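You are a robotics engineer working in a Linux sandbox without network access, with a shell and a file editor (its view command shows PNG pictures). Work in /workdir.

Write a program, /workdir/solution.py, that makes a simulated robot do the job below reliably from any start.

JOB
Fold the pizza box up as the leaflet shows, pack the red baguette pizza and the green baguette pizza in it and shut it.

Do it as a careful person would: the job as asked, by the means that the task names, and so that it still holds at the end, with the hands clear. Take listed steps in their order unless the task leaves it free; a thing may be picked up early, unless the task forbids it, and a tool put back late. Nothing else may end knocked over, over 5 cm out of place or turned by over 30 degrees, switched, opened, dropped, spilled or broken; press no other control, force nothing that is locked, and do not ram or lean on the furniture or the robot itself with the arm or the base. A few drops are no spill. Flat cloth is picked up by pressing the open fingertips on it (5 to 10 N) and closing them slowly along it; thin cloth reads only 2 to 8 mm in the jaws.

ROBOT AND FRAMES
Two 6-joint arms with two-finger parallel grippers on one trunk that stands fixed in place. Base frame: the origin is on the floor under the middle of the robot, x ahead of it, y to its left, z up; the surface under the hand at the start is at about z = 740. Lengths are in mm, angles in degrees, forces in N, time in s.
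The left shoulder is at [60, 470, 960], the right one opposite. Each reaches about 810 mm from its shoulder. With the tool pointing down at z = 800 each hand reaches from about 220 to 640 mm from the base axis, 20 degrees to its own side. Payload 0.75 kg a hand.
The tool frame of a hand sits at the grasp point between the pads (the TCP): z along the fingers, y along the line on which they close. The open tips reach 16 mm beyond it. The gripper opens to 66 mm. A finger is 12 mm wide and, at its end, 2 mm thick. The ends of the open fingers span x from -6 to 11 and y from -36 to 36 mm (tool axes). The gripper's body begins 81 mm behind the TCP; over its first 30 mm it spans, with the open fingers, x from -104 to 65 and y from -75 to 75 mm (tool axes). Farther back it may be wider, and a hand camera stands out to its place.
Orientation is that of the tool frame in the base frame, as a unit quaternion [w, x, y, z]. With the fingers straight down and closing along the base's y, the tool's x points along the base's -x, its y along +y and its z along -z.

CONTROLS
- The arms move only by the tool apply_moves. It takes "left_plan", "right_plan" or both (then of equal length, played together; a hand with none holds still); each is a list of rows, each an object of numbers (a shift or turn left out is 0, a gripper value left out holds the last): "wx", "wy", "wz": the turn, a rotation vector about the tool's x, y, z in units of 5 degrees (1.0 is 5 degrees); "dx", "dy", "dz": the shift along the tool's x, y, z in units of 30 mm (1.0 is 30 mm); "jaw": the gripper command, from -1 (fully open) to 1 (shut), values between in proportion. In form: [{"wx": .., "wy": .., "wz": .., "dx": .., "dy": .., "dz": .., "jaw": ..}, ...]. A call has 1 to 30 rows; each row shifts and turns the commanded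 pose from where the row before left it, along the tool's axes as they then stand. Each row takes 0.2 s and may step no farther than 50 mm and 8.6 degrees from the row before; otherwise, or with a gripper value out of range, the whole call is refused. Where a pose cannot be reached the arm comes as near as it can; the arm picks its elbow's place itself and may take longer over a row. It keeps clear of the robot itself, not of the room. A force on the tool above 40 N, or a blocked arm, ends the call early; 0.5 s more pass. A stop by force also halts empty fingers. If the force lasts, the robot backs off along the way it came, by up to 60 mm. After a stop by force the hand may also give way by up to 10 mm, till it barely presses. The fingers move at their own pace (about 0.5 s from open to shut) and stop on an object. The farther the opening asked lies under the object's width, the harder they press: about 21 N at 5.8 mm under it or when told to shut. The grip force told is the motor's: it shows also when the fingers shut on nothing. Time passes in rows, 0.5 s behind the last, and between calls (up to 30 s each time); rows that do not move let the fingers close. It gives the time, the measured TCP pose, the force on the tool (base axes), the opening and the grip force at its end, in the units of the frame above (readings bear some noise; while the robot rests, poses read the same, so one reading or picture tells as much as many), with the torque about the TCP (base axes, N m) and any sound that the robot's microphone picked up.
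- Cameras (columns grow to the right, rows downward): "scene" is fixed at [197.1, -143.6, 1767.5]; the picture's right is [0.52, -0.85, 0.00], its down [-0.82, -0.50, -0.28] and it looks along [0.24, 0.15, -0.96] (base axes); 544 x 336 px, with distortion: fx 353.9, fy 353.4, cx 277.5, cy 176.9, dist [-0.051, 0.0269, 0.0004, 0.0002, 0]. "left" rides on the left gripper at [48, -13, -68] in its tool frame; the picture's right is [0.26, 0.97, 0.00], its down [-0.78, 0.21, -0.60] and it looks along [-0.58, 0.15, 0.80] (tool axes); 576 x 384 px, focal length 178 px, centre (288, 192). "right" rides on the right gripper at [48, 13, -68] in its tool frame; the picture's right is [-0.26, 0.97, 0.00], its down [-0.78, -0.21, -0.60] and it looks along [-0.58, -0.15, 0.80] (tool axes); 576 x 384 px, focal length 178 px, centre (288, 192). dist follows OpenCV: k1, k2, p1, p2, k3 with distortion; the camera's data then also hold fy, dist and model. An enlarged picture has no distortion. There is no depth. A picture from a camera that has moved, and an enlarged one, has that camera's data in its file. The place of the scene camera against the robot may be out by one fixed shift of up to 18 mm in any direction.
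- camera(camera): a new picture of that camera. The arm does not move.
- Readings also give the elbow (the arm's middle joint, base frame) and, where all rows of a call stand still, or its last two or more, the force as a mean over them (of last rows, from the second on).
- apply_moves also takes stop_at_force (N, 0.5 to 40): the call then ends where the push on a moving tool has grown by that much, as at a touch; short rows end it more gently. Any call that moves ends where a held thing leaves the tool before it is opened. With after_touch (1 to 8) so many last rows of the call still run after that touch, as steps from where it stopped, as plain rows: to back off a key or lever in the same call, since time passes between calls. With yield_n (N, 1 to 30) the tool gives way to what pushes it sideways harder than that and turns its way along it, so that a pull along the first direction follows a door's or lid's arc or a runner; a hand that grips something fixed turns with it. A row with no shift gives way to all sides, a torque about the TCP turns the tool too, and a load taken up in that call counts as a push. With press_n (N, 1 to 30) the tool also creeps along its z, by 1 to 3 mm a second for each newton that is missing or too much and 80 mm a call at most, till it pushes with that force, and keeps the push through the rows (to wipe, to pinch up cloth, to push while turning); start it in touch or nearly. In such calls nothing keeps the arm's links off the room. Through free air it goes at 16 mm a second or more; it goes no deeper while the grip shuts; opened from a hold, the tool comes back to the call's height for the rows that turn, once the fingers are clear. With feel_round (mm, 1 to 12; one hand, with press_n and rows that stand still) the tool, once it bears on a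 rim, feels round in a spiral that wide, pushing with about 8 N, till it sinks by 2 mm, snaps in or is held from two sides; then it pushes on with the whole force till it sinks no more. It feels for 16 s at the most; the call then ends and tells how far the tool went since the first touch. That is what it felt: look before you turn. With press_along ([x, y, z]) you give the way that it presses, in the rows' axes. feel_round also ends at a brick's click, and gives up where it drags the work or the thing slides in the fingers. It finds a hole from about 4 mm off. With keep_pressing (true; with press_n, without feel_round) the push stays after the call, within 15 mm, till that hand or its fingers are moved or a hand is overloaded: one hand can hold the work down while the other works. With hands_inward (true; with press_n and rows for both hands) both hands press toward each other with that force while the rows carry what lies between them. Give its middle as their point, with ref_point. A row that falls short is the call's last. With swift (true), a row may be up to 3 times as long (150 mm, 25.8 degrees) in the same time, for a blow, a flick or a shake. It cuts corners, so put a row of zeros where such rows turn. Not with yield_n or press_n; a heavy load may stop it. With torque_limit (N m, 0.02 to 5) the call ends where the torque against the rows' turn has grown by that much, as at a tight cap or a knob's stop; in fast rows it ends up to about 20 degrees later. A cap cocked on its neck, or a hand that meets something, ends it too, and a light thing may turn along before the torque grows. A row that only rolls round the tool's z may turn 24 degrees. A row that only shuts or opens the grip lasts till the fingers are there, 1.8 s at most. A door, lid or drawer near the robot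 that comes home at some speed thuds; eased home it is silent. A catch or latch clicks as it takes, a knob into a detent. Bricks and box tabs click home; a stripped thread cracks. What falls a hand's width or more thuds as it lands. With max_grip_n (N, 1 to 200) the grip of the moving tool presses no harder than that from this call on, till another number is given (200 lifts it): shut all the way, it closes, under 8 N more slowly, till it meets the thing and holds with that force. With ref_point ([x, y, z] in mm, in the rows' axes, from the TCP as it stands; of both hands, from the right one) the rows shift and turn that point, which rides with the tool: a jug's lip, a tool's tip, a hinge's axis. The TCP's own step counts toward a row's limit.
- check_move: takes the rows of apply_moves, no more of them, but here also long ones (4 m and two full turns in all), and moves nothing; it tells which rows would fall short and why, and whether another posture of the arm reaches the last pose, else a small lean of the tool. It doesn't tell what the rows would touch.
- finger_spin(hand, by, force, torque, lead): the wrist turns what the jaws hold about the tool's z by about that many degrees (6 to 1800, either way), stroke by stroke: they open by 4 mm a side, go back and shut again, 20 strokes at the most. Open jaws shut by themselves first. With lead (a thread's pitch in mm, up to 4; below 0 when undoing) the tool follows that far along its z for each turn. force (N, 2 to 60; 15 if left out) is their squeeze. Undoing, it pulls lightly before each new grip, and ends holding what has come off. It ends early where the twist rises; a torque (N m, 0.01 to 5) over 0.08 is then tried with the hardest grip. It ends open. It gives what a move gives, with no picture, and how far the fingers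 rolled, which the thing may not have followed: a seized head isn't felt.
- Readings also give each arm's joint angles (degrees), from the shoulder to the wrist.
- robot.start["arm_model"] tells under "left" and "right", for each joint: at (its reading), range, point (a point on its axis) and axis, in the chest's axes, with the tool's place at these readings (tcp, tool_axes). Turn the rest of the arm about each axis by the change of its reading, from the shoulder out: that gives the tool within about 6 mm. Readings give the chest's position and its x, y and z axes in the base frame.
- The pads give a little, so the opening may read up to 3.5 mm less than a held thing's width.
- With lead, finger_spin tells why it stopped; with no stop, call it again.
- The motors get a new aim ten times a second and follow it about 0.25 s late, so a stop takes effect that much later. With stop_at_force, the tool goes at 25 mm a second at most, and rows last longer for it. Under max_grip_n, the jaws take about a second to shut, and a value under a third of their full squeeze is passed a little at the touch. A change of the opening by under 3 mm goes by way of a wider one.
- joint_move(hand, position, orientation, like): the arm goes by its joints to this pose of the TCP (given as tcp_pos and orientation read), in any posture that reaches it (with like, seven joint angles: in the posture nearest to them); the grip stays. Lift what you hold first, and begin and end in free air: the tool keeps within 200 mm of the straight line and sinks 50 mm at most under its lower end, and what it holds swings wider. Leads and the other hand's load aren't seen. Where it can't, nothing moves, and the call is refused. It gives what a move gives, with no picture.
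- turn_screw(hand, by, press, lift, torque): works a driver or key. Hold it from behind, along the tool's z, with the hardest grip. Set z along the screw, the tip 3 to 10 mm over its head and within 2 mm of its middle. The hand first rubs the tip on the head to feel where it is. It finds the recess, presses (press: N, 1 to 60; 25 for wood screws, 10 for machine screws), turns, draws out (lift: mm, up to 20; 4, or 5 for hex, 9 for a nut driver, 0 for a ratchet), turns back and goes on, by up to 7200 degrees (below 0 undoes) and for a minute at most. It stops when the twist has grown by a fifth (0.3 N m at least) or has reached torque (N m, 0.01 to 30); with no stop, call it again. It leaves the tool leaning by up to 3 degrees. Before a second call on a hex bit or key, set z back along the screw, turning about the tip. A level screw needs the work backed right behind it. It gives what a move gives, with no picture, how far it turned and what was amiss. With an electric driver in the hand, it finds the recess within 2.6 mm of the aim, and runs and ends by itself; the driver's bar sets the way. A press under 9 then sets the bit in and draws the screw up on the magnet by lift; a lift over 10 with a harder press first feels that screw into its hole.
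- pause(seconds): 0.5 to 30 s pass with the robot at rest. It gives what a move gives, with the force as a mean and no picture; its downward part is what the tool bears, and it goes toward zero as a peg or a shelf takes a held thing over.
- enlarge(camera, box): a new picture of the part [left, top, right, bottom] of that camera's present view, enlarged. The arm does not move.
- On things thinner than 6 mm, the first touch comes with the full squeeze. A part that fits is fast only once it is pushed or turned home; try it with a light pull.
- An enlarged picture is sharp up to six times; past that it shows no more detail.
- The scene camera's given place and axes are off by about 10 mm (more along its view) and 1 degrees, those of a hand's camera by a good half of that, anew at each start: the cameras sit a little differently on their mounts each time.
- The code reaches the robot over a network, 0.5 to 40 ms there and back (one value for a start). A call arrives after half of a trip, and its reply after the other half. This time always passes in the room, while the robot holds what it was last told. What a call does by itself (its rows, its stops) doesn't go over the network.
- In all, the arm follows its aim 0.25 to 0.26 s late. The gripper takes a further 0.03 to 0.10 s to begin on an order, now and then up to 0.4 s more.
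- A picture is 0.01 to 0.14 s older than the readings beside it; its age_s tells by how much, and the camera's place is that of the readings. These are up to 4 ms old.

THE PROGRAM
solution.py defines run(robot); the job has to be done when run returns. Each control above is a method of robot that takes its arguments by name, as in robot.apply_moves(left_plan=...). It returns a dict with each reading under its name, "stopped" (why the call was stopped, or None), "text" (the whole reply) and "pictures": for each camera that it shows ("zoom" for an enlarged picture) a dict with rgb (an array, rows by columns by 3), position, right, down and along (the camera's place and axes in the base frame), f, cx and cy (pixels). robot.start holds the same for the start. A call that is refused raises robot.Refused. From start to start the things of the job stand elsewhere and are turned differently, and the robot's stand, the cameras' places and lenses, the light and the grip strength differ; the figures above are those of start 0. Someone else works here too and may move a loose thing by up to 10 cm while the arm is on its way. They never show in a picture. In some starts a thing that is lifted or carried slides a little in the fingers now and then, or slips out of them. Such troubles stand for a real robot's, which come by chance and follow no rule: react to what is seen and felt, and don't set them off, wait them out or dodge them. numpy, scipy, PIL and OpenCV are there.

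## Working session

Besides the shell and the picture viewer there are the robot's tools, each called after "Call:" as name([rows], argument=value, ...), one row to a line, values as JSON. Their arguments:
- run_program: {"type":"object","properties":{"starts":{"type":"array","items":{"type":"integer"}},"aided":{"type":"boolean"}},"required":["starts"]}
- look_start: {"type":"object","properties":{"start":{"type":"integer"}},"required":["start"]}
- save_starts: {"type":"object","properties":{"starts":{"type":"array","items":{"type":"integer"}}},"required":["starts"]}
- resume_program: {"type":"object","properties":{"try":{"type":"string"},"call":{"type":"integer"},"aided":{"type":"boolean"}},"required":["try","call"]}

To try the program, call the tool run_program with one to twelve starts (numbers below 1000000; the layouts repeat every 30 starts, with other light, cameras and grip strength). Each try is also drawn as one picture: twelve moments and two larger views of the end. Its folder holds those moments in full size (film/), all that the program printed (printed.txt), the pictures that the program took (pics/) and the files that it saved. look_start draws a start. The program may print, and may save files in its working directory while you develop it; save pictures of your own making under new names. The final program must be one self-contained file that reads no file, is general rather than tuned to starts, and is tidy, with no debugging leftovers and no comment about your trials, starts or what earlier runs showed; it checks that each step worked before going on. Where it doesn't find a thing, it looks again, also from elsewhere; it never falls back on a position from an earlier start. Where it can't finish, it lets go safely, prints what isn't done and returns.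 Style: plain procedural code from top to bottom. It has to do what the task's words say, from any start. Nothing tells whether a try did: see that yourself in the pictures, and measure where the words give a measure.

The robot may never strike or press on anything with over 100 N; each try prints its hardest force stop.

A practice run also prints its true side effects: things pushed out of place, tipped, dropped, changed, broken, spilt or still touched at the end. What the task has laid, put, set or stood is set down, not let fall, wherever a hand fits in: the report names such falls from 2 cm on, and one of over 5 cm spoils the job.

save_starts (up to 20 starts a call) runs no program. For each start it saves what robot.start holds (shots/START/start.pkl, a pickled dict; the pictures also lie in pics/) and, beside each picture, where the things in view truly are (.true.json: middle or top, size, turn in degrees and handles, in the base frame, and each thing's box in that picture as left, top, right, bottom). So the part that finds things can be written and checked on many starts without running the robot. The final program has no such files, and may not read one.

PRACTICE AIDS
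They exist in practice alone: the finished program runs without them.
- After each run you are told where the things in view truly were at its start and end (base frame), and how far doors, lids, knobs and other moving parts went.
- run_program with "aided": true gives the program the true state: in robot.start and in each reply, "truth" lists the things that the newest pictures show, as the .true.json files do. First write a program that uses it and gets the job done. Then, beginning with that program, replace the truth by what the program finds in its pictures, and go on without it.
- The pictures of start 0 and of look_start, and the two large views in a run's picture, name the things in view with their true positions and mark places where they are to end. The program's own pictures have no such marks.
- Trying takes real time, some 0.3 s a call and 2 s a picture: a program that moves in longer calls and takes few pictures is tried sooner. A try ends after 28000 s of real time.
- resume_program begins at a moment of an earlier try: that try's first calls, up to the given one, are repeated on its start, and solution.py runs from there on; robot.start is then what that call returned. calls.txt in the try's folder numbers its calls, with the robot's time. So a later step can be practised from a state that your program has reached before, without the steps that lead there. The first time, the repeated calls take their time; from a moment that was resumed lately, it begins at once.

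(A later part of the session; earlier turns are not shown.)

```bash
cd /workdir; cat w/core.py
```

```text
import re
from itertools import product

import cv2
import numpy as np
from scipy.ndimage import median_filter
from scipy.optimize import least_squares
from scipy.spatial.distance import cdist
from scipy.spatial.transform import Rotation

HANDS = ('left', 'right')
SIGN = {'left': -1.0, 'right': 1.0}
TABLE = 740.0
CARD = 2.8
S = {}      # the robot, its last reply and what is known of the things
ARM = {}    # for each hand: calibration, wanted joint angles, last command


class Trouble(Exception):
    """A step that cannot be finished."""


# ---------------------------------------------------------------- geometry

def vec(*x):
    return np.array(x, float)


UP = vec(0, 0, 1)


def unit(v):
    return np.asarray(v, float) / np.linalg.norm(v)


def sin(deg):
    return np.sin(np.radians(deg))


def cos(deg):
    return np.cos(np.radians(deg))


def rot_x(a):
    c, s = cos(a), sin(a)
    return np.array([[1, 0, 0], [0, c, -s], [0, s, c]])


def rot_y(a):
    c, s = cos(a), sin(a)
    return np.array([[c, 0, s], [0, 1, 0], [-s, 0, c]])


def rot_z(a):
    c, s = cos(a), sin(a)
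    return np.array([[c, -s, 0], [s, c, 0], [0, 0, 1]])


def turn(w):
    """The matrix of a rotation vector in degrees."""
    return cv2.Rodrigues(np.radians(np.asarray(w, float)))[0]


def turn_of(R):
    return np.degrees(Rotation.from_matrix(R).as_rotvec())


def axes(z, y):
    """Tool axes with the fingers along z, closing as nearly along y as they can."""
    z = unit(z)
    y = unit(y - z * np.dot(y, z))
    return np.c_[np.cross(y, z), y, z]


def between(a, b, t):
    return a[0] + (b[0] - a[0]) * t, a[1] @ turn(turn_of(a[1].T @ b[1]) * t)


def ride(a, b):
    """The pose b, given in the frame a."""
    return a[0] + a[1] @ b[0], a[1] @ b[1]


def inverse(a):
    return -a[1].T @ a[0], a[1].T


def nudged(a, x):
    return a[0] + x[:3], turn(x[3:6]) @ a[1]


# ---------------------------------------------------------------- arm model

LIMITS = np.array([[-175, 175], [-104, 70], [18, 178], [-175, 175], [-105, 126], [-175, 175]], float)
DEADBAND = vec(0.25, 0.56, 0.47, 0.15, 0.12, 0.38)     # degrees lost to friction
STIFFNESS = vec(79, 246, 240, 54, 86, 17)              # N m / rad
HAND_LENGTH = 199.7


def shoulder(h):
    return vec(60, -470 * SIGN[h], 960)


def chain(root, q):
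    """TCP, tool axes, elbow and wrist for six joint angles."""
    upper = rot_z(q[0]) @ rot_y(q[1])
    elbow = root + upper @ vec(60, 0, 300)
    fore = upper @ rot_y(q[2])
    wrist = elbow + fore[:, 2] * 300
    R = fore @ rot_z(q[3]) @ rot_y(q[4]) @ rot_z(q[5])
    return wrist + R[:, 2] * HAND_LENGTH, R, elbow, wrist


def solve_chain(root, pose, near):
    """Joint angles for a pose and the margin to the nearest limit (negative: out of reach)."""
    d = pose[0] - pose[1][:, 2] * HAND_LENGTH - root
    r, far, upper = np.hypot(d[0], d[1]), np.linalg.norm(d), np.hypot(60, 300)
    bend = np.arccos(np.clip((far ** 2 - upper ** 2 - 300 ** 2) / (600 * upper), -1, 1))
    crank = np.arctan2(60, 300)
    lift = np.arctan2(r, d[2]) - np.arctan2(300 * np.sin(bend), upper + 300 * np.cos(bend)) - crank
    arm = np.degrees([np.arctan2(d[1], d[0]), lift, bend + crank])
    M = (rot_z(arm[0]) @ rot_y(arm[1] + arm[2])).T @ pose[1]
    options = [np.r_[arm, np.degrees([np.arctan2(s * M[1, 2], s * M[0, 2]), s * np.arccos(np.clip(M[2, 2], -1, 1)),
                                      np.arctan2(s * M[2, 1], -s * M[2, 0])])] for s in (1, -1)]
    room = lambda q: np.minimum(q - LIMITS[:, 0], LIMITS[:, 1] - q)
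    q = min(options, key=lambda q: np.abs(q - near).sum() + 20 * np.maximum(8 - room(q)[3:], 0).sum())
    return np.clip(q, *LIMITS.T), min(np.delete(room(q), 2).min(), (upper + 299 - far) / 2)


def pose_of(h, q):
    return chain(ARM[h]['root'], q)[:2]


def joints_for(h, pose, near=None):
    return solve_chain(ARM[h]['root'], pose, ARM[h]['q'] if near is None else near)


def read_pose(h):
    w, x, y, z = S['reply'][h + '_orientation']
    return vec(*S['reply'][h + '_tcp_pos']), Rotation.from_quat([x, y, z, w]).as_matrix()


def read_joints(h):
    j, s = S['reply'][h + '_joint angles'], SIGN[h]
    return vec(s * j[0], j[1], j[3], s * j[4], j[5], s * j[6])


def motor_joints(h):
    """The motors' angles, refined by the pose reading where the wrist allows it."""
    coarse = read_joints(h)
    fine = solve_chain(shoulder(h), read_pose(h), coarse)[0]
    return fine if np.abs(fine - coarse).max() < 1 else coarse


def true_pose(h):
    return pose_of(h, motor_joints(h) + ARM[h]['offset'])


def tip_now(h):
    p, R = true_pose(h)
    return p + R @ ARM[h]['tip']


def force(h):
    return vec(*S['reply'][h + '_ft_force'])


def torque(h):
    return vec(*S['reply'][h + '_wrist_torque']) * 1000


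def give(h, q, push):
    """How far the joints give way (degrees) to the arm's weight and to a push of the tip."""
    root = ARM[h]['root']
    p, R, elbow, wrist = chain(root, q)
    fore = rot_z(q[0]) @ rot_y(q[1] + q[2])
    across = rot_z(q[0])[:, 1]
    spin = np.array([UP, across, across, fore[:, 2], fore @ rot_z(q[3])[:, 1], R[:, 2]])
    origin = np.array([root, root, elbow, wrist, wrist, wrist])
    moment = lambda point, f: (np.cross(point - origin, f) * spin).sum(1)
    sag = moment(wrist + R[:, 2] * 90, -UP) * vec(0, 0.95 / 400, 0.55 / 300, 0.65 / 90, 0.35 / 90, 0)
    return sag - np.degrees(moment(p + R @ ARM[h]['tip'], push) / 1000 / STIFFNESS)


# ---------------------------------------------------------------- motion
# A way is a list of (joint angles, opening in mm or None, push of the tip in N or None).

def command(h, q, push):
    """The pose to command so that the soft arm really gets to q and pushes as asked."""
    a = ARM[h]
    a['lead'] = np.clip(a['lead'] + 4 * (q - a['q']), -DEADBAND, DEADBAND)
    a['q'] = q
    if push is not None:
        a['push'] = np.asarray(push, float)
    return chain(shoulder(h), q - a['offset'] + a['lead'] + a['bias'] - give(h, q, a['push']))[:2]


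def rows_for(h, way):
    """The rows that play a way, and the hand's state after each."""
    rows, states = [], []
    for q, opening, push in way:
        a, b = ARM[h]['sent'], command(h, q, push)
        size = max(np.linalg.norm(b[0] - a[0]) / 48, np.linalg.norm(turn_of(a[1].T @ b[1])) / 8.3)
        b = ARM[h]['sent'] = between(a, b, 1 / size) if size > 1 else b
        shift, w = a[1].T @ (b[0] - a[0]) / 30, turn_of(a[1].T @ b[1]) / 5
        row = dict(zip(('dx', 'dy', 'dz', 'wx', 'wy', 'wz'), map(float, np.r_[shift, w])))
        if opening is not None:
            row['jaw'] = float(np.clip(1 - opening / 33, -1, 1))
        rows.append(row)
        states.append(dict(ARM[h]))
    return rows, states


def resend(h):
    """Makes the robot's commanded pose the one noted here, by a joint move."""
    pose, q, s = ARM[h]['sent'], motor_joints(h), SIGN[h]
    x, y, z, w = Rotation.from_matrix(pose[1]).as_quat()
    S['reply'] = S['robot'].joint_move(hand=h, position=pose[0].tolist(), orientation=[float(v) for v in (w, x, y, z)],
                                       like=[float(v) for v in (s * q[0], q[1], 0, q[2], s * q[3], q[4], s * q[5])])


def anchor(h):
    """Starts afresh from where the hand is."""
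    ARM[h].update(q=motor_joints(h) + ARM[h]['offset'], lead=np.zeros(6), bias=np.zeros(6), extra=np.zeros(3))
    ARM[h]['sent'] = command(h, ARM[h]['q'], np.zeros(3))
    resend(h)


def go(left=None, right=None, carrying=False, **options):
    """Plays the ways together. Card that slides out from between the fingers is no reason to stop."""
    ways = {h: list(w) for h, w in (('left', left), ('right', right)) if w}
    count, done = max(map(len, ways.values())), 0
    for way in ways.values():
        way += [(way[-1][0], None, None)] * (count - len(way))
    while done < count:
        plans = {h: rows_for(h, way[done:done + 30]) for h, way in ways.items()}
        S['reply'] = S['robot'].apply_moves(**{h + '_plan': plans[h][0] for h in ways}, **options)
        hear()
        stop = S['reply']['stopped'] or ''
        if 'left the tool' in stop and not carrying:
            row = min(int(re.search(r'\d+|$', stop).group() or 30), 30, count - done)
            for h in ways:
                ARM[h].update(plans[h][1][row - 1])
            for h in HANDS:
                resend(h)
            done += row
        elif stop or 'short by' in S['reply']['text']:
            for h in HANDS:
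                anchor(h)
            raise Trouble(f"the arm stopped: {stop or 'it fell short'}")
        else:
            done += 30


def hear():
    pass


def swing(h, *stops, opening=None):
    """A way through the stops that is straight in joint space."""
    way = []
    for q0, q1 in zip((ARM[h]['q'],) + stops, stops):
        n = int(np.abs(q1 - q0).max() / 9) + 1
        while True:
            qs = np.linspace(q0, q1, n + 1)
            poses = [pose_of(h, q) for q in qs]
            if all(np.linalg.norm(a[0] - b[0]) < 32 and np.linalg.norm(turn_of(a[1].T @ b[1])) < 6
                   for a, b in zip(poses, poses[1:])):
                break
            n += 1 + n // 8
        way += [(q, opening, None) for q in qs[1:]]
    return way


def line(h, pose, opening=None, push=None, rows=1, after=None):
    """A straight way to the pose, over which the push changes evenly. It may go on from the end of another way."""
    q, _, old = after[-1] if after else (ARM[h]['q'], None, ARM[h]['push'])
    new = old if push is None else np.asarray(push, float)
    start, way = pose_of(h, q), list(after or [])
    size = max(np.linalg.norm(pose[0] - start[0]) / 28, np.linalg.norm(turn_of(start[1].T @ pose[1])) / 5.5,
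               np.linalg.norm(new - old) / 9)
    n = max(rows, int(np.ceil(size)))
    for k in range(1, n + 1):
        q, margin = joints_for(h, between(start, pose, k / n), q)
        if margin < -8:
            raise Trouble(f'the {h} hand cannot reach {np.round(pose[0])}')
        way.append((q, opening, old + (new - old) * k / n))
    return way


def wanted(h):
    return pose_of(h, ARM[h]['q'])


def move(h, *poses, opening=None, push=None, rows=1, **options):
    way = None
    for pose in poses:
        way = line(h, pose, opening, push, rows, way)
    go(**{h: way}, **options)


def shift(h, by, **how):
    p, R = wanted(h)
    move(h, (p + by, R), **how)


def at_tip(h, point, R):
    return point - R @ ARM[h]['tip'], R


def trim(h):
    """Learns what is left of the tracking error, in free air."""
    a = ARM[h]
    a['bias'] = np.clip(a['bias'] + a['q'] - a['offset'] - motor_joints(h), -1.5, 1.5)


def begin(robot):
    S.update(robot=robot, reply=robot.start, box=box_pose((420, 100, 0)), fold=dict.fromkeys(PANELS, 0.0),
             things=np.zeros((0, 4)), clutter=np.zeros((0, 2)), pizzas={}, clicked=False)
    for h in HANDS:
        ARM[h] = dict(root=shoulder(h), offset=np.zeros(6), tip=vec(1, 0, 16))
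        anchor(h)


# ---------------------------------------------------------------- the blank
# Box frame: u across the blank, v along it toward the lid, z up from the table.

HALF_OUTLINE = [
    (0, -207), (34, -207), (34, -209.8), (68, -209.8), (68, -207), (86, -207), (89, -156.6), (89, -150),
    (92.3, -150), (92.3, -96), (95.2, -96), (95.2, -153), (133, -153), (143, -133), (143, -93.3), (144.7, -93.3),
    (144.7, 93.3), (143, 93.3), (143, 133), (133, 153), (95.2, 153), (95.2, 96), (92, 96), (92, 149.7),
    (87.2, 149.7), (87.2, 156), (98, 159), (106, 165), (114, 174), (123, 188), (132.8, 206), (132.8, 309.5),
    (87.2, 327), (87.2, 333), (83, 333.5), (71, 378.5), (0, 378.5)]


def box_point(u, v, z):
    return S['box'][0] + S['box'][1] @ vec(u, v, z)


def box_dir(u, v, z):
    return S['box'][1] @ vec(u, v, z)


def in_box(point):
    return (point - S['box'][0]) @ S['box'][1]


def box_pose(x):
    return vec(x[0], x[1], TABLE), rot_z(x[2])


def numbers_of(pose):
    return vec(*pose[0][:2], np.degrees(np.arctan2(pose[1][1, 0], pose[1][0, 0])))


def box_numbers():
    return numbers_of(S['box'])
```

```bash
cd /workdir; cat w/model.py
```

```text
# ---------------------------------------------------------------- the box's panels

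def mirrored(half):
    return half + [(-u, v) for u, v in half[::-1]]


def make_panels():
    """For each panel: its parent, the middle of its crease, the way it lies from there, and its flat outline."""
    panels = {
        'base': (None, None, None, mirrored([(91.5, -96.5), (91.5, 96.5)])),
        'front wall': ('base', (0, -96.5), (0, -1), mirrored([(92.3, -150), (92.3, -96.5)])),
        'wall top': ('front wall', (0, -150), (0, -1), mirrored([(89, -156.6), (89, -150)])),
        'inner wall': ('wall top', (0, -156.6), (0, -1), mirrored(HALF_OUTLINE[1:7])),
        'back wall': ('base', (0, 96.5), (0, 1), mirrored([(92, 96.5), (92, 149.7)])),
        'lid': ('back wall', (0, 149.7), (0, 1), mirrored([(87.2, 149.7), (87.2, 333)])),
        'flap': ('lid', (0, 333), (0, 1), mirrored([(83, 333), (71, 378.5)]))}
    side = [(91.5, -93.3), (144.7, -93.3), (144.7, 93.3), (91.5, 93.3)]
    ear = [(143, 93.3), (143, 133), (133, 153), (95.2, 153), (95.2, 93.3)]
    for s, where in ((-1, 'near'), (1, 'far')):
        panels[where + ' side'] = 'base', (s * 91.5, 0), (s, 0), [(s * u, v) for u, v in side[::s]]
        panels[where + ' wing'] = 'lid', (s * 87.2, 250), (s, 0), [(s * u, v) for u, v in HALF_OUTLINE[25:33][::s]]
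        for f, end in ((-1, ' front ear'), (1, ' back ear')):
            panels[where + end] = where + ' side', (s * 119, f * 93.3), (0, f), [(s * u, f * v) for u, v in ear[::s * f]]
    return panels


PANELS = make_panels()


def family(name):
    """A panel and those that hang on it."""
    return [name] + [n for child in PANELS if PANELS[child][0] == name for n in family(child)]


def crease_frame(name, fold=None):
    """At the middle of a crease: x the way the panel would lie unfolded, z out of the parent's inner face."""
    parent, point, out, _ = PANELS[name]
    return ride(panel_pose(parent, fold), (vec(*point, CARD / 2), np.c_[vec(*out, 0), vec(-out[1], out[0], 0), UP]))


def panel_pose(name, fold=None):
    """Where a panel's flat coordinates lie now, or would lie with some folds changed."""
    parent, point, out, _ = PANELS[name]
    if parent is None:
        return S['box']
    R = turn(vec(out[1], -out[0], 0) * {**S['fold'], **(fold or {})}[name])
    point = vec(*point, CARD / 2)
    return ride(panel_pose(parent, fold), (point - R @ point, R))


def carried(pose, points):
    return np.asarray(points, float) @ pose[1].T + pose[0]


def panel_dots(name, step=10):
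    """Points all over a flat panel."""
    outline = np.float32(PANELS[name][3])
    low, high = outline.min(0), outline.max(0)
    us, vs = (np.linspace(a, b, int((b - a) / step) + 2) for a, b in zip(low, high))
    return np.array([(u, v, CARD / 2) for u in us for v in vs if cv2.pointPolygonTest(outline, (u, v), True) > -1])


DOTS = {name: panel_dots(name) for name in PANELS}


# ---------------------------------------------------------------- room to move in
# Hands, arms and obstacles are sets of balls: rows of x, y, z and radius.

FINGER = [(1.5, 1, 11, 5), (1, 5, -4, 10), (-7, 10, -22, 11), (9, 10, -22, 11), (-14, 16, -50, 15), (14, 16, -50, 15)]
PALM = ([(x, y, -86, 14) for x in (-6, 6) for y in (-62, -40, -20, 0, 20, 40, 62)]
        + [(x, y, z, 2) for x in (-17, 17) for y in (-74, 74) for z in (-74, -98)]
        + [(-5, 0, -118, 36), (-80, 0, -120, 26), (-100, 0, -122, 26), (0, 0, -165, 36)])
FINGERS = 2 * len(FINGER)


def balls(h, q, opening):
    p, R, elbow, wrist = chain(ARM[h]['root'], q)
    hand = np.array([(x, s * (opening / 2 + y), z, r) for s in (1, -1) for x, y, z, r in FINGER]
                    + PALM + [(52, 13 * SIGN[h], -86, 15)])
    hand[:, :3] = carried((p, R), hand[:, :3])
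    return np.r_[hand, np.c_[np.linspace(wrist, elbow, 6), np.full(6, 42)]]


def balls_now(h):
    return balls(h, ARM[h]['q'], S['reply'][h + '_opening'])


def whole_arm(h, q):
    upper = np.linspace(chain(ARM[h]['root'], q)[2], ARM[h]['root'] - UP * 60, 8)
    return np.r_[balls(h, q, 66), np.c_[upper, np.full(8, 50)]]


def other(h):
    return HANDS[1 - HANDS.index(h)]


def gap(a, b):
    return (cdist(a[:, :3], b[:, :3]) - a[:, 3:] - b[:, 3]).min()


def panel_balls(names, fold=None):
    dots = np.concatenate([carried(panel_pose(n, fold), DOTS[n]) for n in names])
    dots = dots[dots[:, 2] > TABLE + 4]
    return np.c_[dots, np.full(len(dots), 2)]


def obstacles(without=()):
    """The box, less some panels, and the other things on the table."""
    pizzas = [(*carried(pizza, (x, y, 8)), 11) for pizza in S['pizzas'].values() for x in (-11, 11) for y in range(-60, 61, 15)]
    return np.r_[panel_balls([n for n in PANELS if n == 'base' or n not in without]), S['things'],
                 np.reshape([] if 'pizzas' in without else pizzas, (-1, 4))]


def room(body, things):
    """How far balls are from the table, the robot's own plinth and the things."""
    x, _, z, r = body.T
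    plinth = np.hypot(np.maximum(x - 178, 0), np.maximum(z - 840, 0)) - r
    return min((z - r - TABLE).min(), plinth.min(), gap(body, things))


def rate(h, plan, things, spared):
    """Ease (about 12 at best, under 0 if impossible), swept balls and first joint angles of a plan.

    A plan is a list of (pose, opening). The arm must stay clear of the things, the fingers only of the spared ones."""
    steps = plan[:1]
    for (a, _), (b, opening) in zip(plan, plan[1:]):
        n = int(max(np.linalg.norm(b[0] - a[0]) / 70, np.linalg.norm(turn_of(a[1].T @ b[1])) / 20)) + 1
        steps += [(between(a, b, k / n), opening) for k in range(1, n + 1)]
    q, ease, swept, qs = vec(0, 0, 90, 0, 60, 0), 12, [], []
    for pose, opening in steps:
        q, margin = joints_for(h, pose, q)
        ease = min(ease, margin, abs(q[4]) - 8, 60 - np.abs(q - qs[-1]).max() if qs else 12)
        if ease < 0:
            return ease - 100, None, None
        qs.append(q)
        swept.append(balls(h, q, opening))
    ease = min(ease, room(np.concatenate([body[FINGERS:] for body in swept]), things) + 2,
               gap(np.concatenate([body[:FINGERS] for body in swept]), spared) + 4)
    return ease, np.concatenate(swept), qs[0]


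def ranked(options, moving=(), touched=()):
    """Options are (hand, cost, plan, anything). Gives (merit, option, balls, joint angles), the best first."""
    found, things, spared = [], obstacles(moving), obstacles((*moving, *touched))
    for option in options:
        ease, swept, q = rate(option[0], option[2], things, spared)
        if ease > 0:
            found.append((ease - option[1], option, swept, q))
    return sorted(found, key=lambda entry: -entry[0])


def choose(options, moving, touched=()):
    found = ranked(options, moving, touched)
    if not found:
        raise Trouble(f'no hand can get at the {moving[0]}')
    return found[0]


def travel(h, goal, opening):
    """Brings the hand to the goal's joint angles, round the box, the things and the other arm."""
    things, start = np.r_[obstacles(), balls_now(other(h))], ARM[h]['q']
    free = lambda q: min(room(balls(h, q, o), things) for o in (opening, S['reply'][h + '_opening']))

    def raised(q, rise):
        p, R = pose_of(h, q)
        higher, margin = joints_for(h, (p + UP * rise, R), q)
        return [higher] if rise and margin > 2 and np.abs(higher - q).max() < 60 else []

    enough, best = min(25, free(start) - 1, free(goal) - 1), None
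    for middle in ([], [ARM[h]['park']]):
        for rise in (0, 60, 130, 220):
            way = swing(h, *raised(start, rise), *middle, *raised(goal, rise), goal, opening=opening)
            least = min(free(q) for q, _, _ in way)
            if best is None or (best[0] < enough and least > best[0]):
                best = least, way
            if best[0] >= enough:
                break
        if best[0] >= enough:
            break
    if best[0] < min(enough, 5):
        raise Trouble(f'the {h} hand finds no free way')
    go(**{h: best[1] + [(goal, None, None)]})


def park(*hands):
    for h in hands or sorted(HANDS, key=lambda h: -wanted(h)[0][2]):
        if np.abs(ARM[h]['q'] - ARM[h]['park']).max() > 1:
            ARM[h]['bias'] = np.zeros(6)
            travel(h, ARM[h]['park'], 66)


def placed(frame, point, R, y=0):
    """The pose with axes R that has the lowest end of the fingers, y from their middle, at a point. All in a frame."""
    R = frame[1] @ R
    tip = vec(1.5 - 5.5 * np.clip(6 * R[2, 0], -1, 1), y, 16)
    return carried(frame, point) - R @ tip, R


def moved(pose, by):
    return pose[0] + by, pose[1]


def jaws_along_x(roll, lean, flip):
    """Fingers down and closing along x (the tool's y is flip * x), leaning about x, then rolled toward -x."""
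    return rot_y(-roll) @ rot_x(lean) @ axes(-UP, vec(flip, 0, 0))
```

```bash
cd /workdir; cat w/sight.py
```

```text
# ---------------------------------------------------------------- pictures

def develop(camera, raw):
    """A picture with its colour maps, its camera's place as well as it is known, and the balls that block its view."""
    smooth = cv2.GaussianBlur(raw['rgb'].astype(np.float32), (0, 0), 0.7) + 4
    palest = np.median(smooth[smooth[..., 2] >= np.percentile(smooth[..., 2], 96)], 0)
    u, _, vt = np.linalg.svd(np.array([raw['right'], raw['down'], raw['along']], float).T)
    eye = vec(*raw['position']), u @ vt
    if camera in HANDS:
        mount = ARM[camera].setdefault('mount', ride(inverse(read_pose(camera)), eye))
        q = motor_joints(camera)
        body = balls(camera, q + ARM[camera]['offset'], S['reply'][camera + '_opening'])[:FINGERS]
        pic = dict(raw, hand=camera, joints=q, eye=ride(true_pose(camera), mount), body=body)
    else:
        palest = S.setdefault('palest', palest)
        pic = dict(raw, eye=S.get('view', eye), body=np.concatenate([whole_arm(h, ARM[h]['q']) for h in HANDS]))
    red, green, blue = np.moveaxis(np.float32(smooth / palest), 2, 0)
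    return dict(pic, white=blue - 2 * np.maximum(red - blue, 0), hue=np.log(green / np.sqrt(red * blue)), warmth=np.log(red / blue),
                light=np.log(green))


def picture(camera):
    reply = S['robot'].camera(camera=camera)
    seen(reply)
    return develop(camera, reply['pictures'][camera])


def close_up(points, margin):
    """An enlarged picture of the part of the scene that holds the points."""
    whole = develop('scene', S['robot'].start['pictures']['scene'])
    uv, depth = project(whole, whole['eye'], points)
    margin, size = margin * whole['f'] / depth.min(), vec(*whole['rgb'].shape[1::-1])
    box = np.r_[np.clip(uv.min(0) - margin, 0, size - 40), np.clip(uv.max(0) + margin, 40, size)]
    reply = S['robot'].enlarge(camera='scene', box=[int(x) for x in box])
    seen(reply)
    return develop('scene', reply['pictures']['zoom'])


def seen(reply):
    pass


def project(pic, eye, points):
    """Pixels of the points and their depths."""
    q = (points - eye[0]) @ eye[1]
    depth = np.maximum(q[:, 2], 1e-3)
    x, y = q[:, 0] / depth, q[:, 1] / depth
    if pic.get('dist') is not None:
        k1, k2, p1, p2, k3 = pic['dist']
        r2 = np.minimum(x * x + y * y, 1.5)
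        g = 1 + k1 * r2 + k2 * r2 ** 2 + k3 * r2 ** 3
        x, y = x * g + 2 * p1 * x * y + p2 * (r2 + 2 * x * x), y * g + p1 * (r2 + 2 * y * y) + 2 * p2 * x * y
    return np.c_[pic['f'] * x + pic['cx'] - 0.5, pic.get('fy', pic['f']) * y + pic['cy'] - 0.5], q[:, 2]


def hidden(eye, points, body):
    """Which points lie behind the balls."""
    rays, centres = points - eye, body[:, :3] - eye
    rays /= np.linalg.norm(rays, axis=1)[:, None]
    along = np.maximum(rays @ centres.T, 0)
    return ((centres ** 2).sum(1) - along ** 2 < (body[:, 3] + 0.012 * along) ** 2).any(1)


def level_grid(middle, half, step):
    """A square of points on a level plane: rows along x, columns along y."""
    x, y = np.mgrid[-half:half + 1, -half:half + 1] * step
    return middle + np.stack([x, y, 0 * x], 2)


def sample(pic, image, grid):
    """What an image of the picture shows at the grid's points. Not a number where they are out of sight."""
    points = grid.reshape(-1, 3)
    uv, depth = project(pic, pic['eye'], points)
    uv[(depth < 20) | hidden(pic['eye'][0], points, pic['body'])] = -99
    uv = np.clip(uv, -99, 9999).reshape(*grid.shape[:2], 2).astype(np.float32)
    return cv2.remap(image, uv[..., 0], uv[..., 1], cv2.INTER_LINEAR, borderValue=np.nan)


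def search(top, grid, template, turns):
    """How well a template fits a view from above at best, and at which x, y and turn."""
    half, found = len(template) // 2, []
    for yaw in turns:
        turned = cv2.warpAffine(np.float32(template), cv2.getRotationMatrix2D((half, half), float(yaw), 1), template.shape)
        match = cv2.matchTemplate(np.float32(np.nan_to_num(top)), turned, cv2.TM_CCORR)
        i, j = np.unravel_index(match.argmax(), match.shape)
        found.append((match[i, j], *grid[i + half, j + half, :2], yaw))
    return max(found)[0], vec(*max(found)[1:])


# ---------------------------------------------------------------- seeing the box

def make_slab(name):
    """A panel's bounding planes, how squarely each must be seen to look pale, and points and directions on its edges."""
    outline, planes, edges = np.array(PANELS[name][3], float), [(0, 0, 1, CARD, 0), (0, 0, -1, 0, 0.17)], []
    creases = [PANELS[n][1:3] for n in PANELS if name in (n, PANELS[n][0]) and n != 'base']
    hull = cv2.convexHull(np.float32(outline))[:, 0].astype(float)
    for a, b in zip(hull, np.roll(hull, -1, 0)):
        normal = unit(vec(b[1] - a[1], a[0] - b[0]))
        cut = all(abs(((a + b) / 2 - point) @ out) > 1 for point, out in creases)
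        planes.append((*normal, 0, normal @ a, 2 * cut))
    for a, b in zip(outline, np.roll(outline, -1, 0)):
        n = int(np.linalg.norm(b - a) / 7 + 0.5)
        edges += [(*(a + (b - a) * (k + 0.5) / n), z, *unit(b - a), 0) for k in range(n) for z in (0, CARD)]
    return np.array(planes, float), np.array(edges)


SLABS = {name: make_slab(name) for name in PANELS}
FRONT = ('front wall', 'wall top', 'inner wall')
BACK = ('back wall', 'lid', 'flap')
HINGES = [(name,) for name in PANELS if name != 'base'] + [FRONT, BACK]


def all_poses(box, fold):
    poses = {'base': box}
    for name, (parent, point, out, _) in list(PANELS.items())[1:]:
        R, point = turn(vec(out[1], -out[0], 0) * fold[name]), vec(*point, CARD / 2)
        poses[name] = ride(poses[parent], (point - R @ point, R))
    return poses


def cast(eye, rays, poses):
    """Which rays first meet a pale face of the card, and which meet the card at all."""
    nearest, found = np.full(len(rays), np.inf), np.zeros(len(rays), bool)
    rays = rays / np.linalg.norm(rays, axis=1)[:, None]
    for name, (planes, _) in SLABS.items():
        normals = planes[:, :3] @ poses[name][1].T
        slope = normals @ rays.T + 1e-9
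        t = (planes[:, 3] - normals @ (eye - poses[name][0]))[:, None] / slope
        entries = np.where(slope < 0, t, 0)
        entry = entries.max(0)
        hit = np.flatnonzero((entry < np.where(slope > 0, t, np.inf).min(0)) & (entry < nearest))
        face = entries[:, hit].argmax(0)
        nearest[hit], found[hit] = entry[hit], -slope[face, hit] > planes[face, 4]
    return found, nearest < np.inf


def borders(pic, box, fold):
    """Where the picture should step from pale card to something else: panels, flat points, pixels, directions."""
    poses, eye = all_poses(box, fold), pic['eye']
    panel = np.concatenate([np.full(len(SLABS[n][1]), k) for k, n in enumerate(PANELS)])
    flat = np.concatenate([SLABS[n][1][:, :3] for n in PANELS])
    points = np.concatenate([carried(poses[n], SLABS[n][1][:, :3]) for n in PANELS])
    ways = np.concatenate([SLABS[n][1][:, 3:] @ poses[n][1].T for n in PANELS])
    rays = points - eye[0]
    aside = np.cross(rays, ways)
    length = np.linalg.norm(aside, axis=1) / np.linalg.norm(rays, axis=1)
    aside /= (length[:, None] + 1e-9) * pic['f']
    before, behind = cast(eye[0], np.r_[rays - 0.1 * aside, rays + 0.1 * aside], poses)[0].reshape(2, -1)
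    aside[behind] *= -1
    k = np.flatnonzero((before != behind) & (length > 0.35))
    before, behind = cast(eye[0], np.r_[rays[k] - 1.2 * aside[k], rays[k] + 1.2 * aside[k]], poses)[0].reshape(2, -1)
    k = k[before & ~behind & ~hidden(eye[0], points[k], pic['body'])]
    uv, depth = project(pic, eye, points[k])
    across = project(pic, eye, points[k] + aside[k])[0] - uv
    inside = (depth > 25) & (uv > 4).all(1) & (uv < vec(*pic['white'].shape[::-1]) - 5).all(1)
    return panel[k][inside], flat[k][inside], uv[inside], across[inside] / np.linalg.norm(across[inside], axis=1)[:, None]


def steps_at(pic, uv, across, radius):
    """How far off the nearest fall in whiteness lies from each pixel, and how clear it is (0 to 1)."""
    s = np.arange(-radius - 1.5, radius + 1.51, 0.5)
    grid = np.float32(uv[:, None] + s[None, :, None] * across[:, None])
    if not len(uv):
        return np.zeros(0), np.zeros(0)
    white = cv2.remap(pic['white'], grid[..., 0], grid[..., 1], cv2.INTER_LINEAR, borderMode=cv2.BORDER_REPLICATE)
    fall, s, k = white[:, :-4] - white[:, 4:], s[2:-2], np.arange(len(uv))
    peak = (fall[:, 1:-1] >= fall[:, :-2]) & (fall[:, 1:-1] > fall[:, 2:])
    i = (np.minimum(fall[:, 1:-1], 0.25) * peak * (1 - 0.5 * np.abs(s[1:-1]) / radius)).argmax(1) + 1
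    a, b, c = fall[k, i - 1], fall[k, i], fall[k, i + 1]
    off = s[i] + np.clip(0.25 * (a - c) / np.minimum(a - 2 * b + c, -1e-6), -0.5, 0.5)
    return off, np.clip(b / 0.12 - 0.4, 0, 1) * peak[k, i - 1]


def support(pic, box, fold, within=1.2):
    """For each expected border point, its panel and how well the picture bears it out (0 to 1)."""
    panel, _, uv, across = borders(pic, box, fold)
    off, clear = steps_at(pic, uv, across, 2 * within)
    return panel, clear * np.exp(-(off / within) ** 2)


def merit(pic, box, fold, within=1.2):
    return (support(pic, box, fold, within)[1] - 0.3).sum()


def fit_box(pic, box, fold, doubt, radii):
    """Draws the box's place and folds to the borders in the picture. Doubt tells how far each fold may be out."""
    free = [name for name in doubt if doubt[name] > 0]
    first, spread = np.r_[numbers_of(box), [fold[n] for n in free]], vec(30, 30, 8, *[doubt[n] for n in free])
    state = lambda x: (box_pose(x[:3]), {**fold, **dict(zip(free, x[3:]))})
    x = first
    for radius in radii:
        panel, flat, uv, across = borders(pic, *state(x))
        off, clear = steps_at(pic, uv, across, radius)

        def errors(x):
            p, R = (np.array(part)[panel] for part in zip(*all_poses(*state(x)).values()))
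            pixels = project(pic, pic['eye'], p + np.einsum('nij,nj->ni', R, flat))[0]
            return ((pixels - uv) * across).sum(1) - off

        slopes = np.array([errors(x + 0.01 * d) - errors(x) for d in np.eye(len(x))]).T / 0.01
        step = np.zeros(len(x))
        for scale in np.geomspace(radius, radius / 4, 4):
            weight = clear / (1 + ((slopes @ step - off) / scale) ** 2) / (2 * scale) ** 2
            step = np.linalg.solve(slopes.T * weight @ slopes + np.diag(spread ** -2), slopes.T @ (weight * off) - (x - first) / spread ** 2)
        x = x + step
    return state(x)


def box_dots(fold=None):
    return np.concatenate([carried(pose, DOTS[name]) for name, pose in all_poses(S['box'], fold or S['fold']).items()])


def shadow_of_box(pic, grid):
    """The cells of a grid that the box covers in the picture."""
    met = cast(pic['eye'][0], grid.reshape(-1, 3) - pic['eye'][0], all_poses(S['box'], S['fold']))[1]
    return np.uint8(met.reshape(grid.shape[:2]))


def grown(mask, cells):
    return cv2.dilate(np.uint8(mask), cv2.getStructuringElement(cv2.MORPH_ELLIPSE, (2 * cells + 1, 2 * cells + 1)))


def spot_box(pic, reach, most):
    """Roughly where the box's pale shape lies, within some reach and turn of where it was."""
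    half = int(np.linalg.norm(box_dots() - S['box'][0], axis=1).max() / 4) + 12
    inside = shadow_of_box(pic, level_grid(S['box'][0], half, 4)).astype(int)
    template = 0.3 * inside + (grown(1 - inside, 6) & inside) - (grown(inside, 6) - inside)
    grid = level_grid(S['box'][0], half + reach // 4, 4)
    top = np.clip((sample(pic, pic['white'], grid) - 0.45) / 0.15, -1, 1)
    return box_pose(search(top, grid, template, np.arange(-most, most + 1, 3))[1] + (0, 0, box_numbers()[2]))


def follow_box(pic, beliefs, worked):
    """The box's place and folds that explain the picture best. The first belief is the likeliest."""
    hoped = beliefs[0][1]
    doubt = {name: 10 if name in worked else 3 if angle > 2 else 0.5 for name, angle in hoped.items() if name != 'base'}
    worth = lambda state, within=1.2: merit(pic, *state, within) - sum(
        6 * min(1, ((state[1][name] - hoped[name]) / 12) ** 2) for name in doubt)
    best = max((fit_box(pic, *belief, doubt, (6, 4, 2.5, 2)) for belief in beliefs), key=worth)
    for names in HINGES if borne_out(pic, *best) > 0.35 else ():
        panel, borne = support(pic, *best, 2)
        borne = borne[np.isin(panel, [list(PANELS).index(n) for n in family(names[0])])]
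        if (len(borne) > 5 and borne.mean() < 0.55) or (len(names) == 1 and names[0] in worked):
            spread = np.arange(40 * len(names) ** 2)[:, None] * vec(0.618034, 0.754878, 0.569840)[:len(names)] % 1
            guesses = [(best[0], {**best[1], **dict(zip(names, 125 * part - 5))}) for part in spread]
            guesses.sort(key=lambda state: -worth(state, 1 + len(names)))
            loose = {**doubt, **dict.fromkeys(names, 10)}
            best = max([best] + [fit_box(pic, *guess, loose, (6, 4, 2)) for guess in guesses[:3 * len(names)]], key=worth)
    return best


def borne_out(pic, box, fold):
    borne = support(pic, box, fold, 1.5)[1]
    return borne.sum() / max(len(borne), 40)


# ---------------------------------------------------------------- seeing the pizzas and the rest of the table

SAUCE = 16          # the height of the sauce over a pizza's underside
BOARD = 12


def spot_pizza(pic, name, middle, reach, step, turns):
    """How well the pizza's oval of sauce is seen (about 0.5 at best), and its frame if it lies at the middle's height."""
    half = int(84 / step)
    x, y, _ = np.moveaxis(level_grid(np.zeros(3), half, step), 2, 0)
    oval = lambda more: np.abs(x / (16 + more)) ** 3 + np.abs(y / (63 + more)) ** 3 < 1
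    template = np.mean([oval(more) * 2 for more in (-1, 1, 3, 5, 7)], 0) - oval(19)
    grid = level_grid(middle + UP * SAUCE, half + int(reach / step), step)
    hue = sample(pic, pic['hue'], grid)
    hue -= np.nanmedian(np.r_[hue.ravel(), 0])
    sauce = np.clip((-hue - 0.1 if name == 'red' else hue - 0.13) / 0.1, 0, 1)
    too_thick = 1 - grown(np.nan_to_num(sauce) < 0.3, int(21 / step))
    sauce[grown(too_thick, int(45 / step)) > 0] = 0
    match, place = search(sauce, grid, template, turns)
    return match / oval(0).sum(), (vec(*place[:2], middle[2]), rot_z(place[2]))


def survey(pic):
    """Notes the table's near edge, the cells that low things cover, and balls for the tall things behind."""
    grid = level_grid(vec(480, 130, TABLE), 100, 6)[45:155]
    white, hue, warmth, light = (sample(pic, pic[key], grid) for key in ('white', 'hue', 'warmth', 'light'))
    x = grid[..., 0]
    known = np.isfinite(hue) & (grown(shadow_of_box(pic, grid), 2) == 0)
    wood = known & (warmth > 0.15) & (white < 0.5)
    bare = known & (np.abs(hue - np.median(hue[wood])) < 0.07) & (np.abs(warmth - np.median(warmth[wood])) < 0.11)
    bare &= light > median_filter(np.where(bare, light, np.median(light[bare])), 19) - 0.3
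    first = bare.argmax(0)
    S['edge'] = np.median(x[first, 0][(first > 0) & known[first - 1, np.arange(len(first))] & (x[first, 0] < 330)])
    filled = cv2.morphologyEx(np.uint8(known & ~bare & (x > S['edge'] + 15)), cv2.MORPH_OPEN, np.ones((3, 3))) > 0
    tall = cv2.morphologyEx(np.uint8(filled & (x > 500) & (warmth < 0.15)), cv2.MORPH_OPEN, np.ones((11, 11))) > 0
    S['clutter'] = grid[filled & (grown(~filled, 2) > 0)][:, :2]
    feet = grid[tall.argmax(0), np.arange(len(first))][tall.any(0)][::4]
    S['things'] = np.reshape([(x + 30 + 0.58 * z, y, TABLE + z, 30) for x, y, _ in feet for z in range(0, 270, 35)], (-1, 4))
    return grid, bare, filled, tall


def rest_places(h):
    """Postures at the hand's own side, those first that hide least of the table's middle from the scene camera."""
    eye = develop('scene', S['robot'].start['pictures']['scene'])['eye'][0]
    points, found = level_grid(vec(420, 120, TABLE), 15, 30)[9:22].reshape(-1, 3), []
    for x, y, z in product((270, 330, 400), (400, 470, 540, 620), (1000, 1080)):
        q, margin = joints_for(h, (vec(x, -y * SIGN[h], z), axes(-UP, vec(0, 1, 0))), np.zeros(6))
        if margin > 10:
            found.append((hidden(eye, points, whole_arm(h, q)).sum() + y / 25 + z / 25, q))
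    return [q for _, q in sorted(found, key=lambda entry: entry[0])]


def look(before=None):
    """Parks the hands and finds the box's place and folds anew. They may also still be as they were before."""
    folds = [S['fold']] + ([before] if before else [])
    worked = [name for name in PANELS if before and abs(before[name] - S['fold'][name]) > 1]
    found = []
    for reach in (0, 160, 260):
        if reach > 200:
            for h in HANDS:
                ARM[h]['park'] = next(q for q in rest_places(h) if np.abs(q - ARM[h]['park']).max() > 20)
        park()
        if reach:
            S['box'] = spot_box(picture('scene'), reach, 60)
        pic = close_up(np.concatenate([box_dots(fold) for fold in folds]), 40)
        state = follow_box(pic, list(product((S['box'], spot_box(pic, 40, 9)), folds)), worked)
        found.append((borne_out(pic, *state), state))
        share, state = max(found, key=lambda entry: entry[0])
        if share > (0.55 if reach else 0.72):
            S['box'], S['fold'] = state
            S['share'] = share
            return
    raise Trouble('the box is not to be seen')


def check_unmoved():
    """Makes sure that the box still lies where it was seen."""
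    pic = close_up(box_dots(), 25)
    borne = support(pic, S['box'], S['fold'], 2)[1]
    drift = numbers_of(fit_box(pic, S['box'], S['fold'], {}, (4, 2))[0]) - box_numbers()
    S['check'] = len(borne), borne.mean(), drift
    if len(borne) > 30 and (borne.mean() < 0.5 or np.abs(drift).max() > 3):
        raise Trouble('the box has been moved')


def find_pizza(name):
    """Looks for a pizza with the scene camera, and failing that with a hand's camera from over the table."""
    middle, turns = vec(430, 0, TABLE + BOARD), range(0, 180, 9)
    for h, y in ((None, 0), ('right', -250), ('right', -50), ('left', 150), ('left', 350)):
        if h:
            travel(h, joints_for(h, (vec(330, y, 1040), rot_y(15) @ axes(-UP, vec(0, -1, 0))))[0], 66)
        match, pizza = spot_pizza(picture(h or 'scene'), name, middle, 480, 3, turns)
        park()
        if not h and match > 0.12:
            place = in_box(pizza[0])
            pizza[0][2] = TABLE + CARD if np.abs(place[:2]).max() < 90 else TABLE + BOARD
            match, pizza = spot_pizza(close_up(pizza[0][None], 110), name, pizza[0], 24, 1, numbers_of(pizza)[2] + np.arange(-12, 13))
        S['match'] = match
        if match > 0.25:
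            S['pizzas'][name] = pizza
            return
    raise Trouble(f'the {name} pizza is not to be seen')


# ---------------------------------------------------------------- calibration

def misfit(pic, eye, match):
    points, pixels, across = match
    return ((project(pic, eye, points)[0] - pixels) * across).sum(1)


def match_blank(pic, box):
    """Fits the camera's pose to the flat blank. Gives that pose in the box frame and the borders that agree."""
    start, x = ride(inverse(box), pic['eye']), np.zeros(6)
    for radius in (20, 14, 9, 6, 4, 2.5, 2.5):
        _, flat, uv, across = borders(pic, ride(pic['eye'], inverse(nudged(start, x))), S['fold'])
        off, clear = steps_at(pic, uv, across, radius)
        match = tuple(part[clear > 0.5] for part in (flat, uv + across * off[:, None], across))
        x = least_squares(lambda x: np.r_[misfit(pic, nudged(start, x), match) * 8 / radius, x[:3] / 10, x[3:] / 2],
                          x, loss='cauchy').x
    good = np.abs(misfit(pic, nudged(start, x), match)) < 1
    return nudged(start, x), tuple(part[good] for part in match)


def viewpoints(h, count):
    """Postures, as unlike each other as can be, from which the hand's camera sees much of the blank's edge."""
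    rng, pic = np.random.default_rng(0), S['robot'].start['pictures'][h]
    edge, options = carried(S['box'], [(u, v, 0) for u, v in mirrored(HALF_OUTLINE)]), []
    for _ in range(4000):
        z = rot_z(rng.uniform(0, 360)) @ rot_y(rng.uniform(0, 50)) @ -UP
        pose = (vec(rng.uniform(260, 500), S['box'][0][1] + rng.uniform(-220, 220), rng.uniform(830, 950)),
                axes(z, rot_z(rng.uniform(0, 360))[:, 0]))
        corners, eye = carried(pose, list(product((-104, 65), (-75, 75), [-81]))), ride(pose, ARM[h]['mount'])
        if corners[:, 2].min() < 850 or corners[:, 0].max() > 570 or corners[:, 0].min() < 200 or eye[1][2, 2] > -0.65:
            continue
        q, margin = joints_for(h, pose, np.zeros(6))
        uv, depth = project(pic, eye, edge)
        free = (depth > 50) & (np.abs(uv[:, 0] - 288) < 280) & (uv[:, 1] > 5)
        free &= (uv[:, 1] < 130) | ((np.abs(uv[:, 0] - 288) < 60) & (uv[:, 1] < 380))
        if margin > 10 and abs(q[3]) < 80 and q[4] > 20 and abs(q[5]) < 150 and free.mean() > 0.3:
            options.append(q)
    weight = vec(2, 1, 1, 1.5, 1.5, 0.6)
    chosen = options[:1]
    while len(chosen) < min(count, len(options)):
        chosen.append(max(options, key=lambda q: min(np.linalg.norm((q - c) * weight) for c in chosen)))
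    return sorted(chosen, key=lambda q: q[5] * SIGN[h])


def adjust(pictures):
    """Joint offsets, shoulder places, camera mounts and the blank's pose that explain all the pictures."""
    first = box_numbers()
    spread = np.r_[30, 30, 10, np.tile([1.5] * 3 + [2.5] * 3 + [3] * 3 + [6] * 3 + [0.6] * 3, 2)]

    def parts(x, h):
        y = x[3 + 15 * HANDS.index(h):][:15]
        return y[:6], shoulder(h) + y[6:9], nudged(ARM[h]['mount'], y[9:])

    def errors(x, pic):
        offset, root, mount = parts(x, pic['hand'])
        eye = ride(chain(root, pic['joints'] + offset), mount)
        return misfit(pic, ride(inverse(box_pose(first + x[:3])), eye), pic['match'])

    x = np.zeros(len(spread))
    for softness in (4, 0.7):
        x = least_squares(lambda x: np.concatenate([errors(x, p) / softness for p in pictures] + [3 * x / spread]),
                          x, loss='soft_l1', x_scale=spread, max_nfev=15).x
    return {h: parts(x, h) for h in HANDS}, box_pose(first + x[:3]), [np.median(np.abs(errors(x, p))) for p in pictures]


def view_of_blank():
    """Finds the flat blank with the scene camera. Gives the camera's pose in the box frame."""
    S['box'] = spot_box(picture('scene'), 220, 60)
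    pic = close_up(box_dots(), 30)
    eye, match = match_blank(pic, S['box'])
    S['box'] = fit_box(pic, S['box'], S['fold'], {}, (8, 5, 3))[0]
    if len(match[0]) < 150:
        raise Trouble('the blank is not to be seen')
    return eye


def calibrate():
    """Shows the flat blank to both hands' cameras from many postures, and learns the arms' and the cameras' errors."""
    for h in HANDS:
        develop(h, S['robot'].start['pictures'][h])
        ARM[h]['park'] = rest_places(h)[0]
    go(**{h: swing(h, ARM[h]['park'], opening=66) for h in HANDS})
    view_of_blank()
    survey(picture('scene'))
    for _ in range(3):
        pictures, before = [], box_numbers()
        for h in HANDS:
            for q in viewpoints(h, 9):
                travel(h, q, 66)
                pic = picture(h)
                pic['match'] = match_blank(pic, spot_box(pic, 70, 9))[1]
                pictures += [pic] if len(pic['match'][0]) > 60 else []
            park(h)
        eye = view_of_blank()
        if np.abs(box_numbers() - before).max() > 2 or min(sum(p['hand'] == h for p in pictures) for h in HANDS) < 4:
            continue
        arms, box, errors = adjust(pictures)
        print('calibration', [len(p['match'][0]) for p in pictures], np.round(errors, 2), before, numbers_of(box))
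        if np.median(errors) < 0.7:
            S['box'], S['view'] = box, ride(box, eye)
            for h in HANDS:
                ARM[h]['offset'], ARM[h]['root'], ARM[h]['mount'] = arms[h]
                ARM[h]['q'] = ARM[h]['park'] = ARM[h]['q'] + ARM[h]['offset']
            return
    raise Trouble('the arms cannot be calibrated')
```

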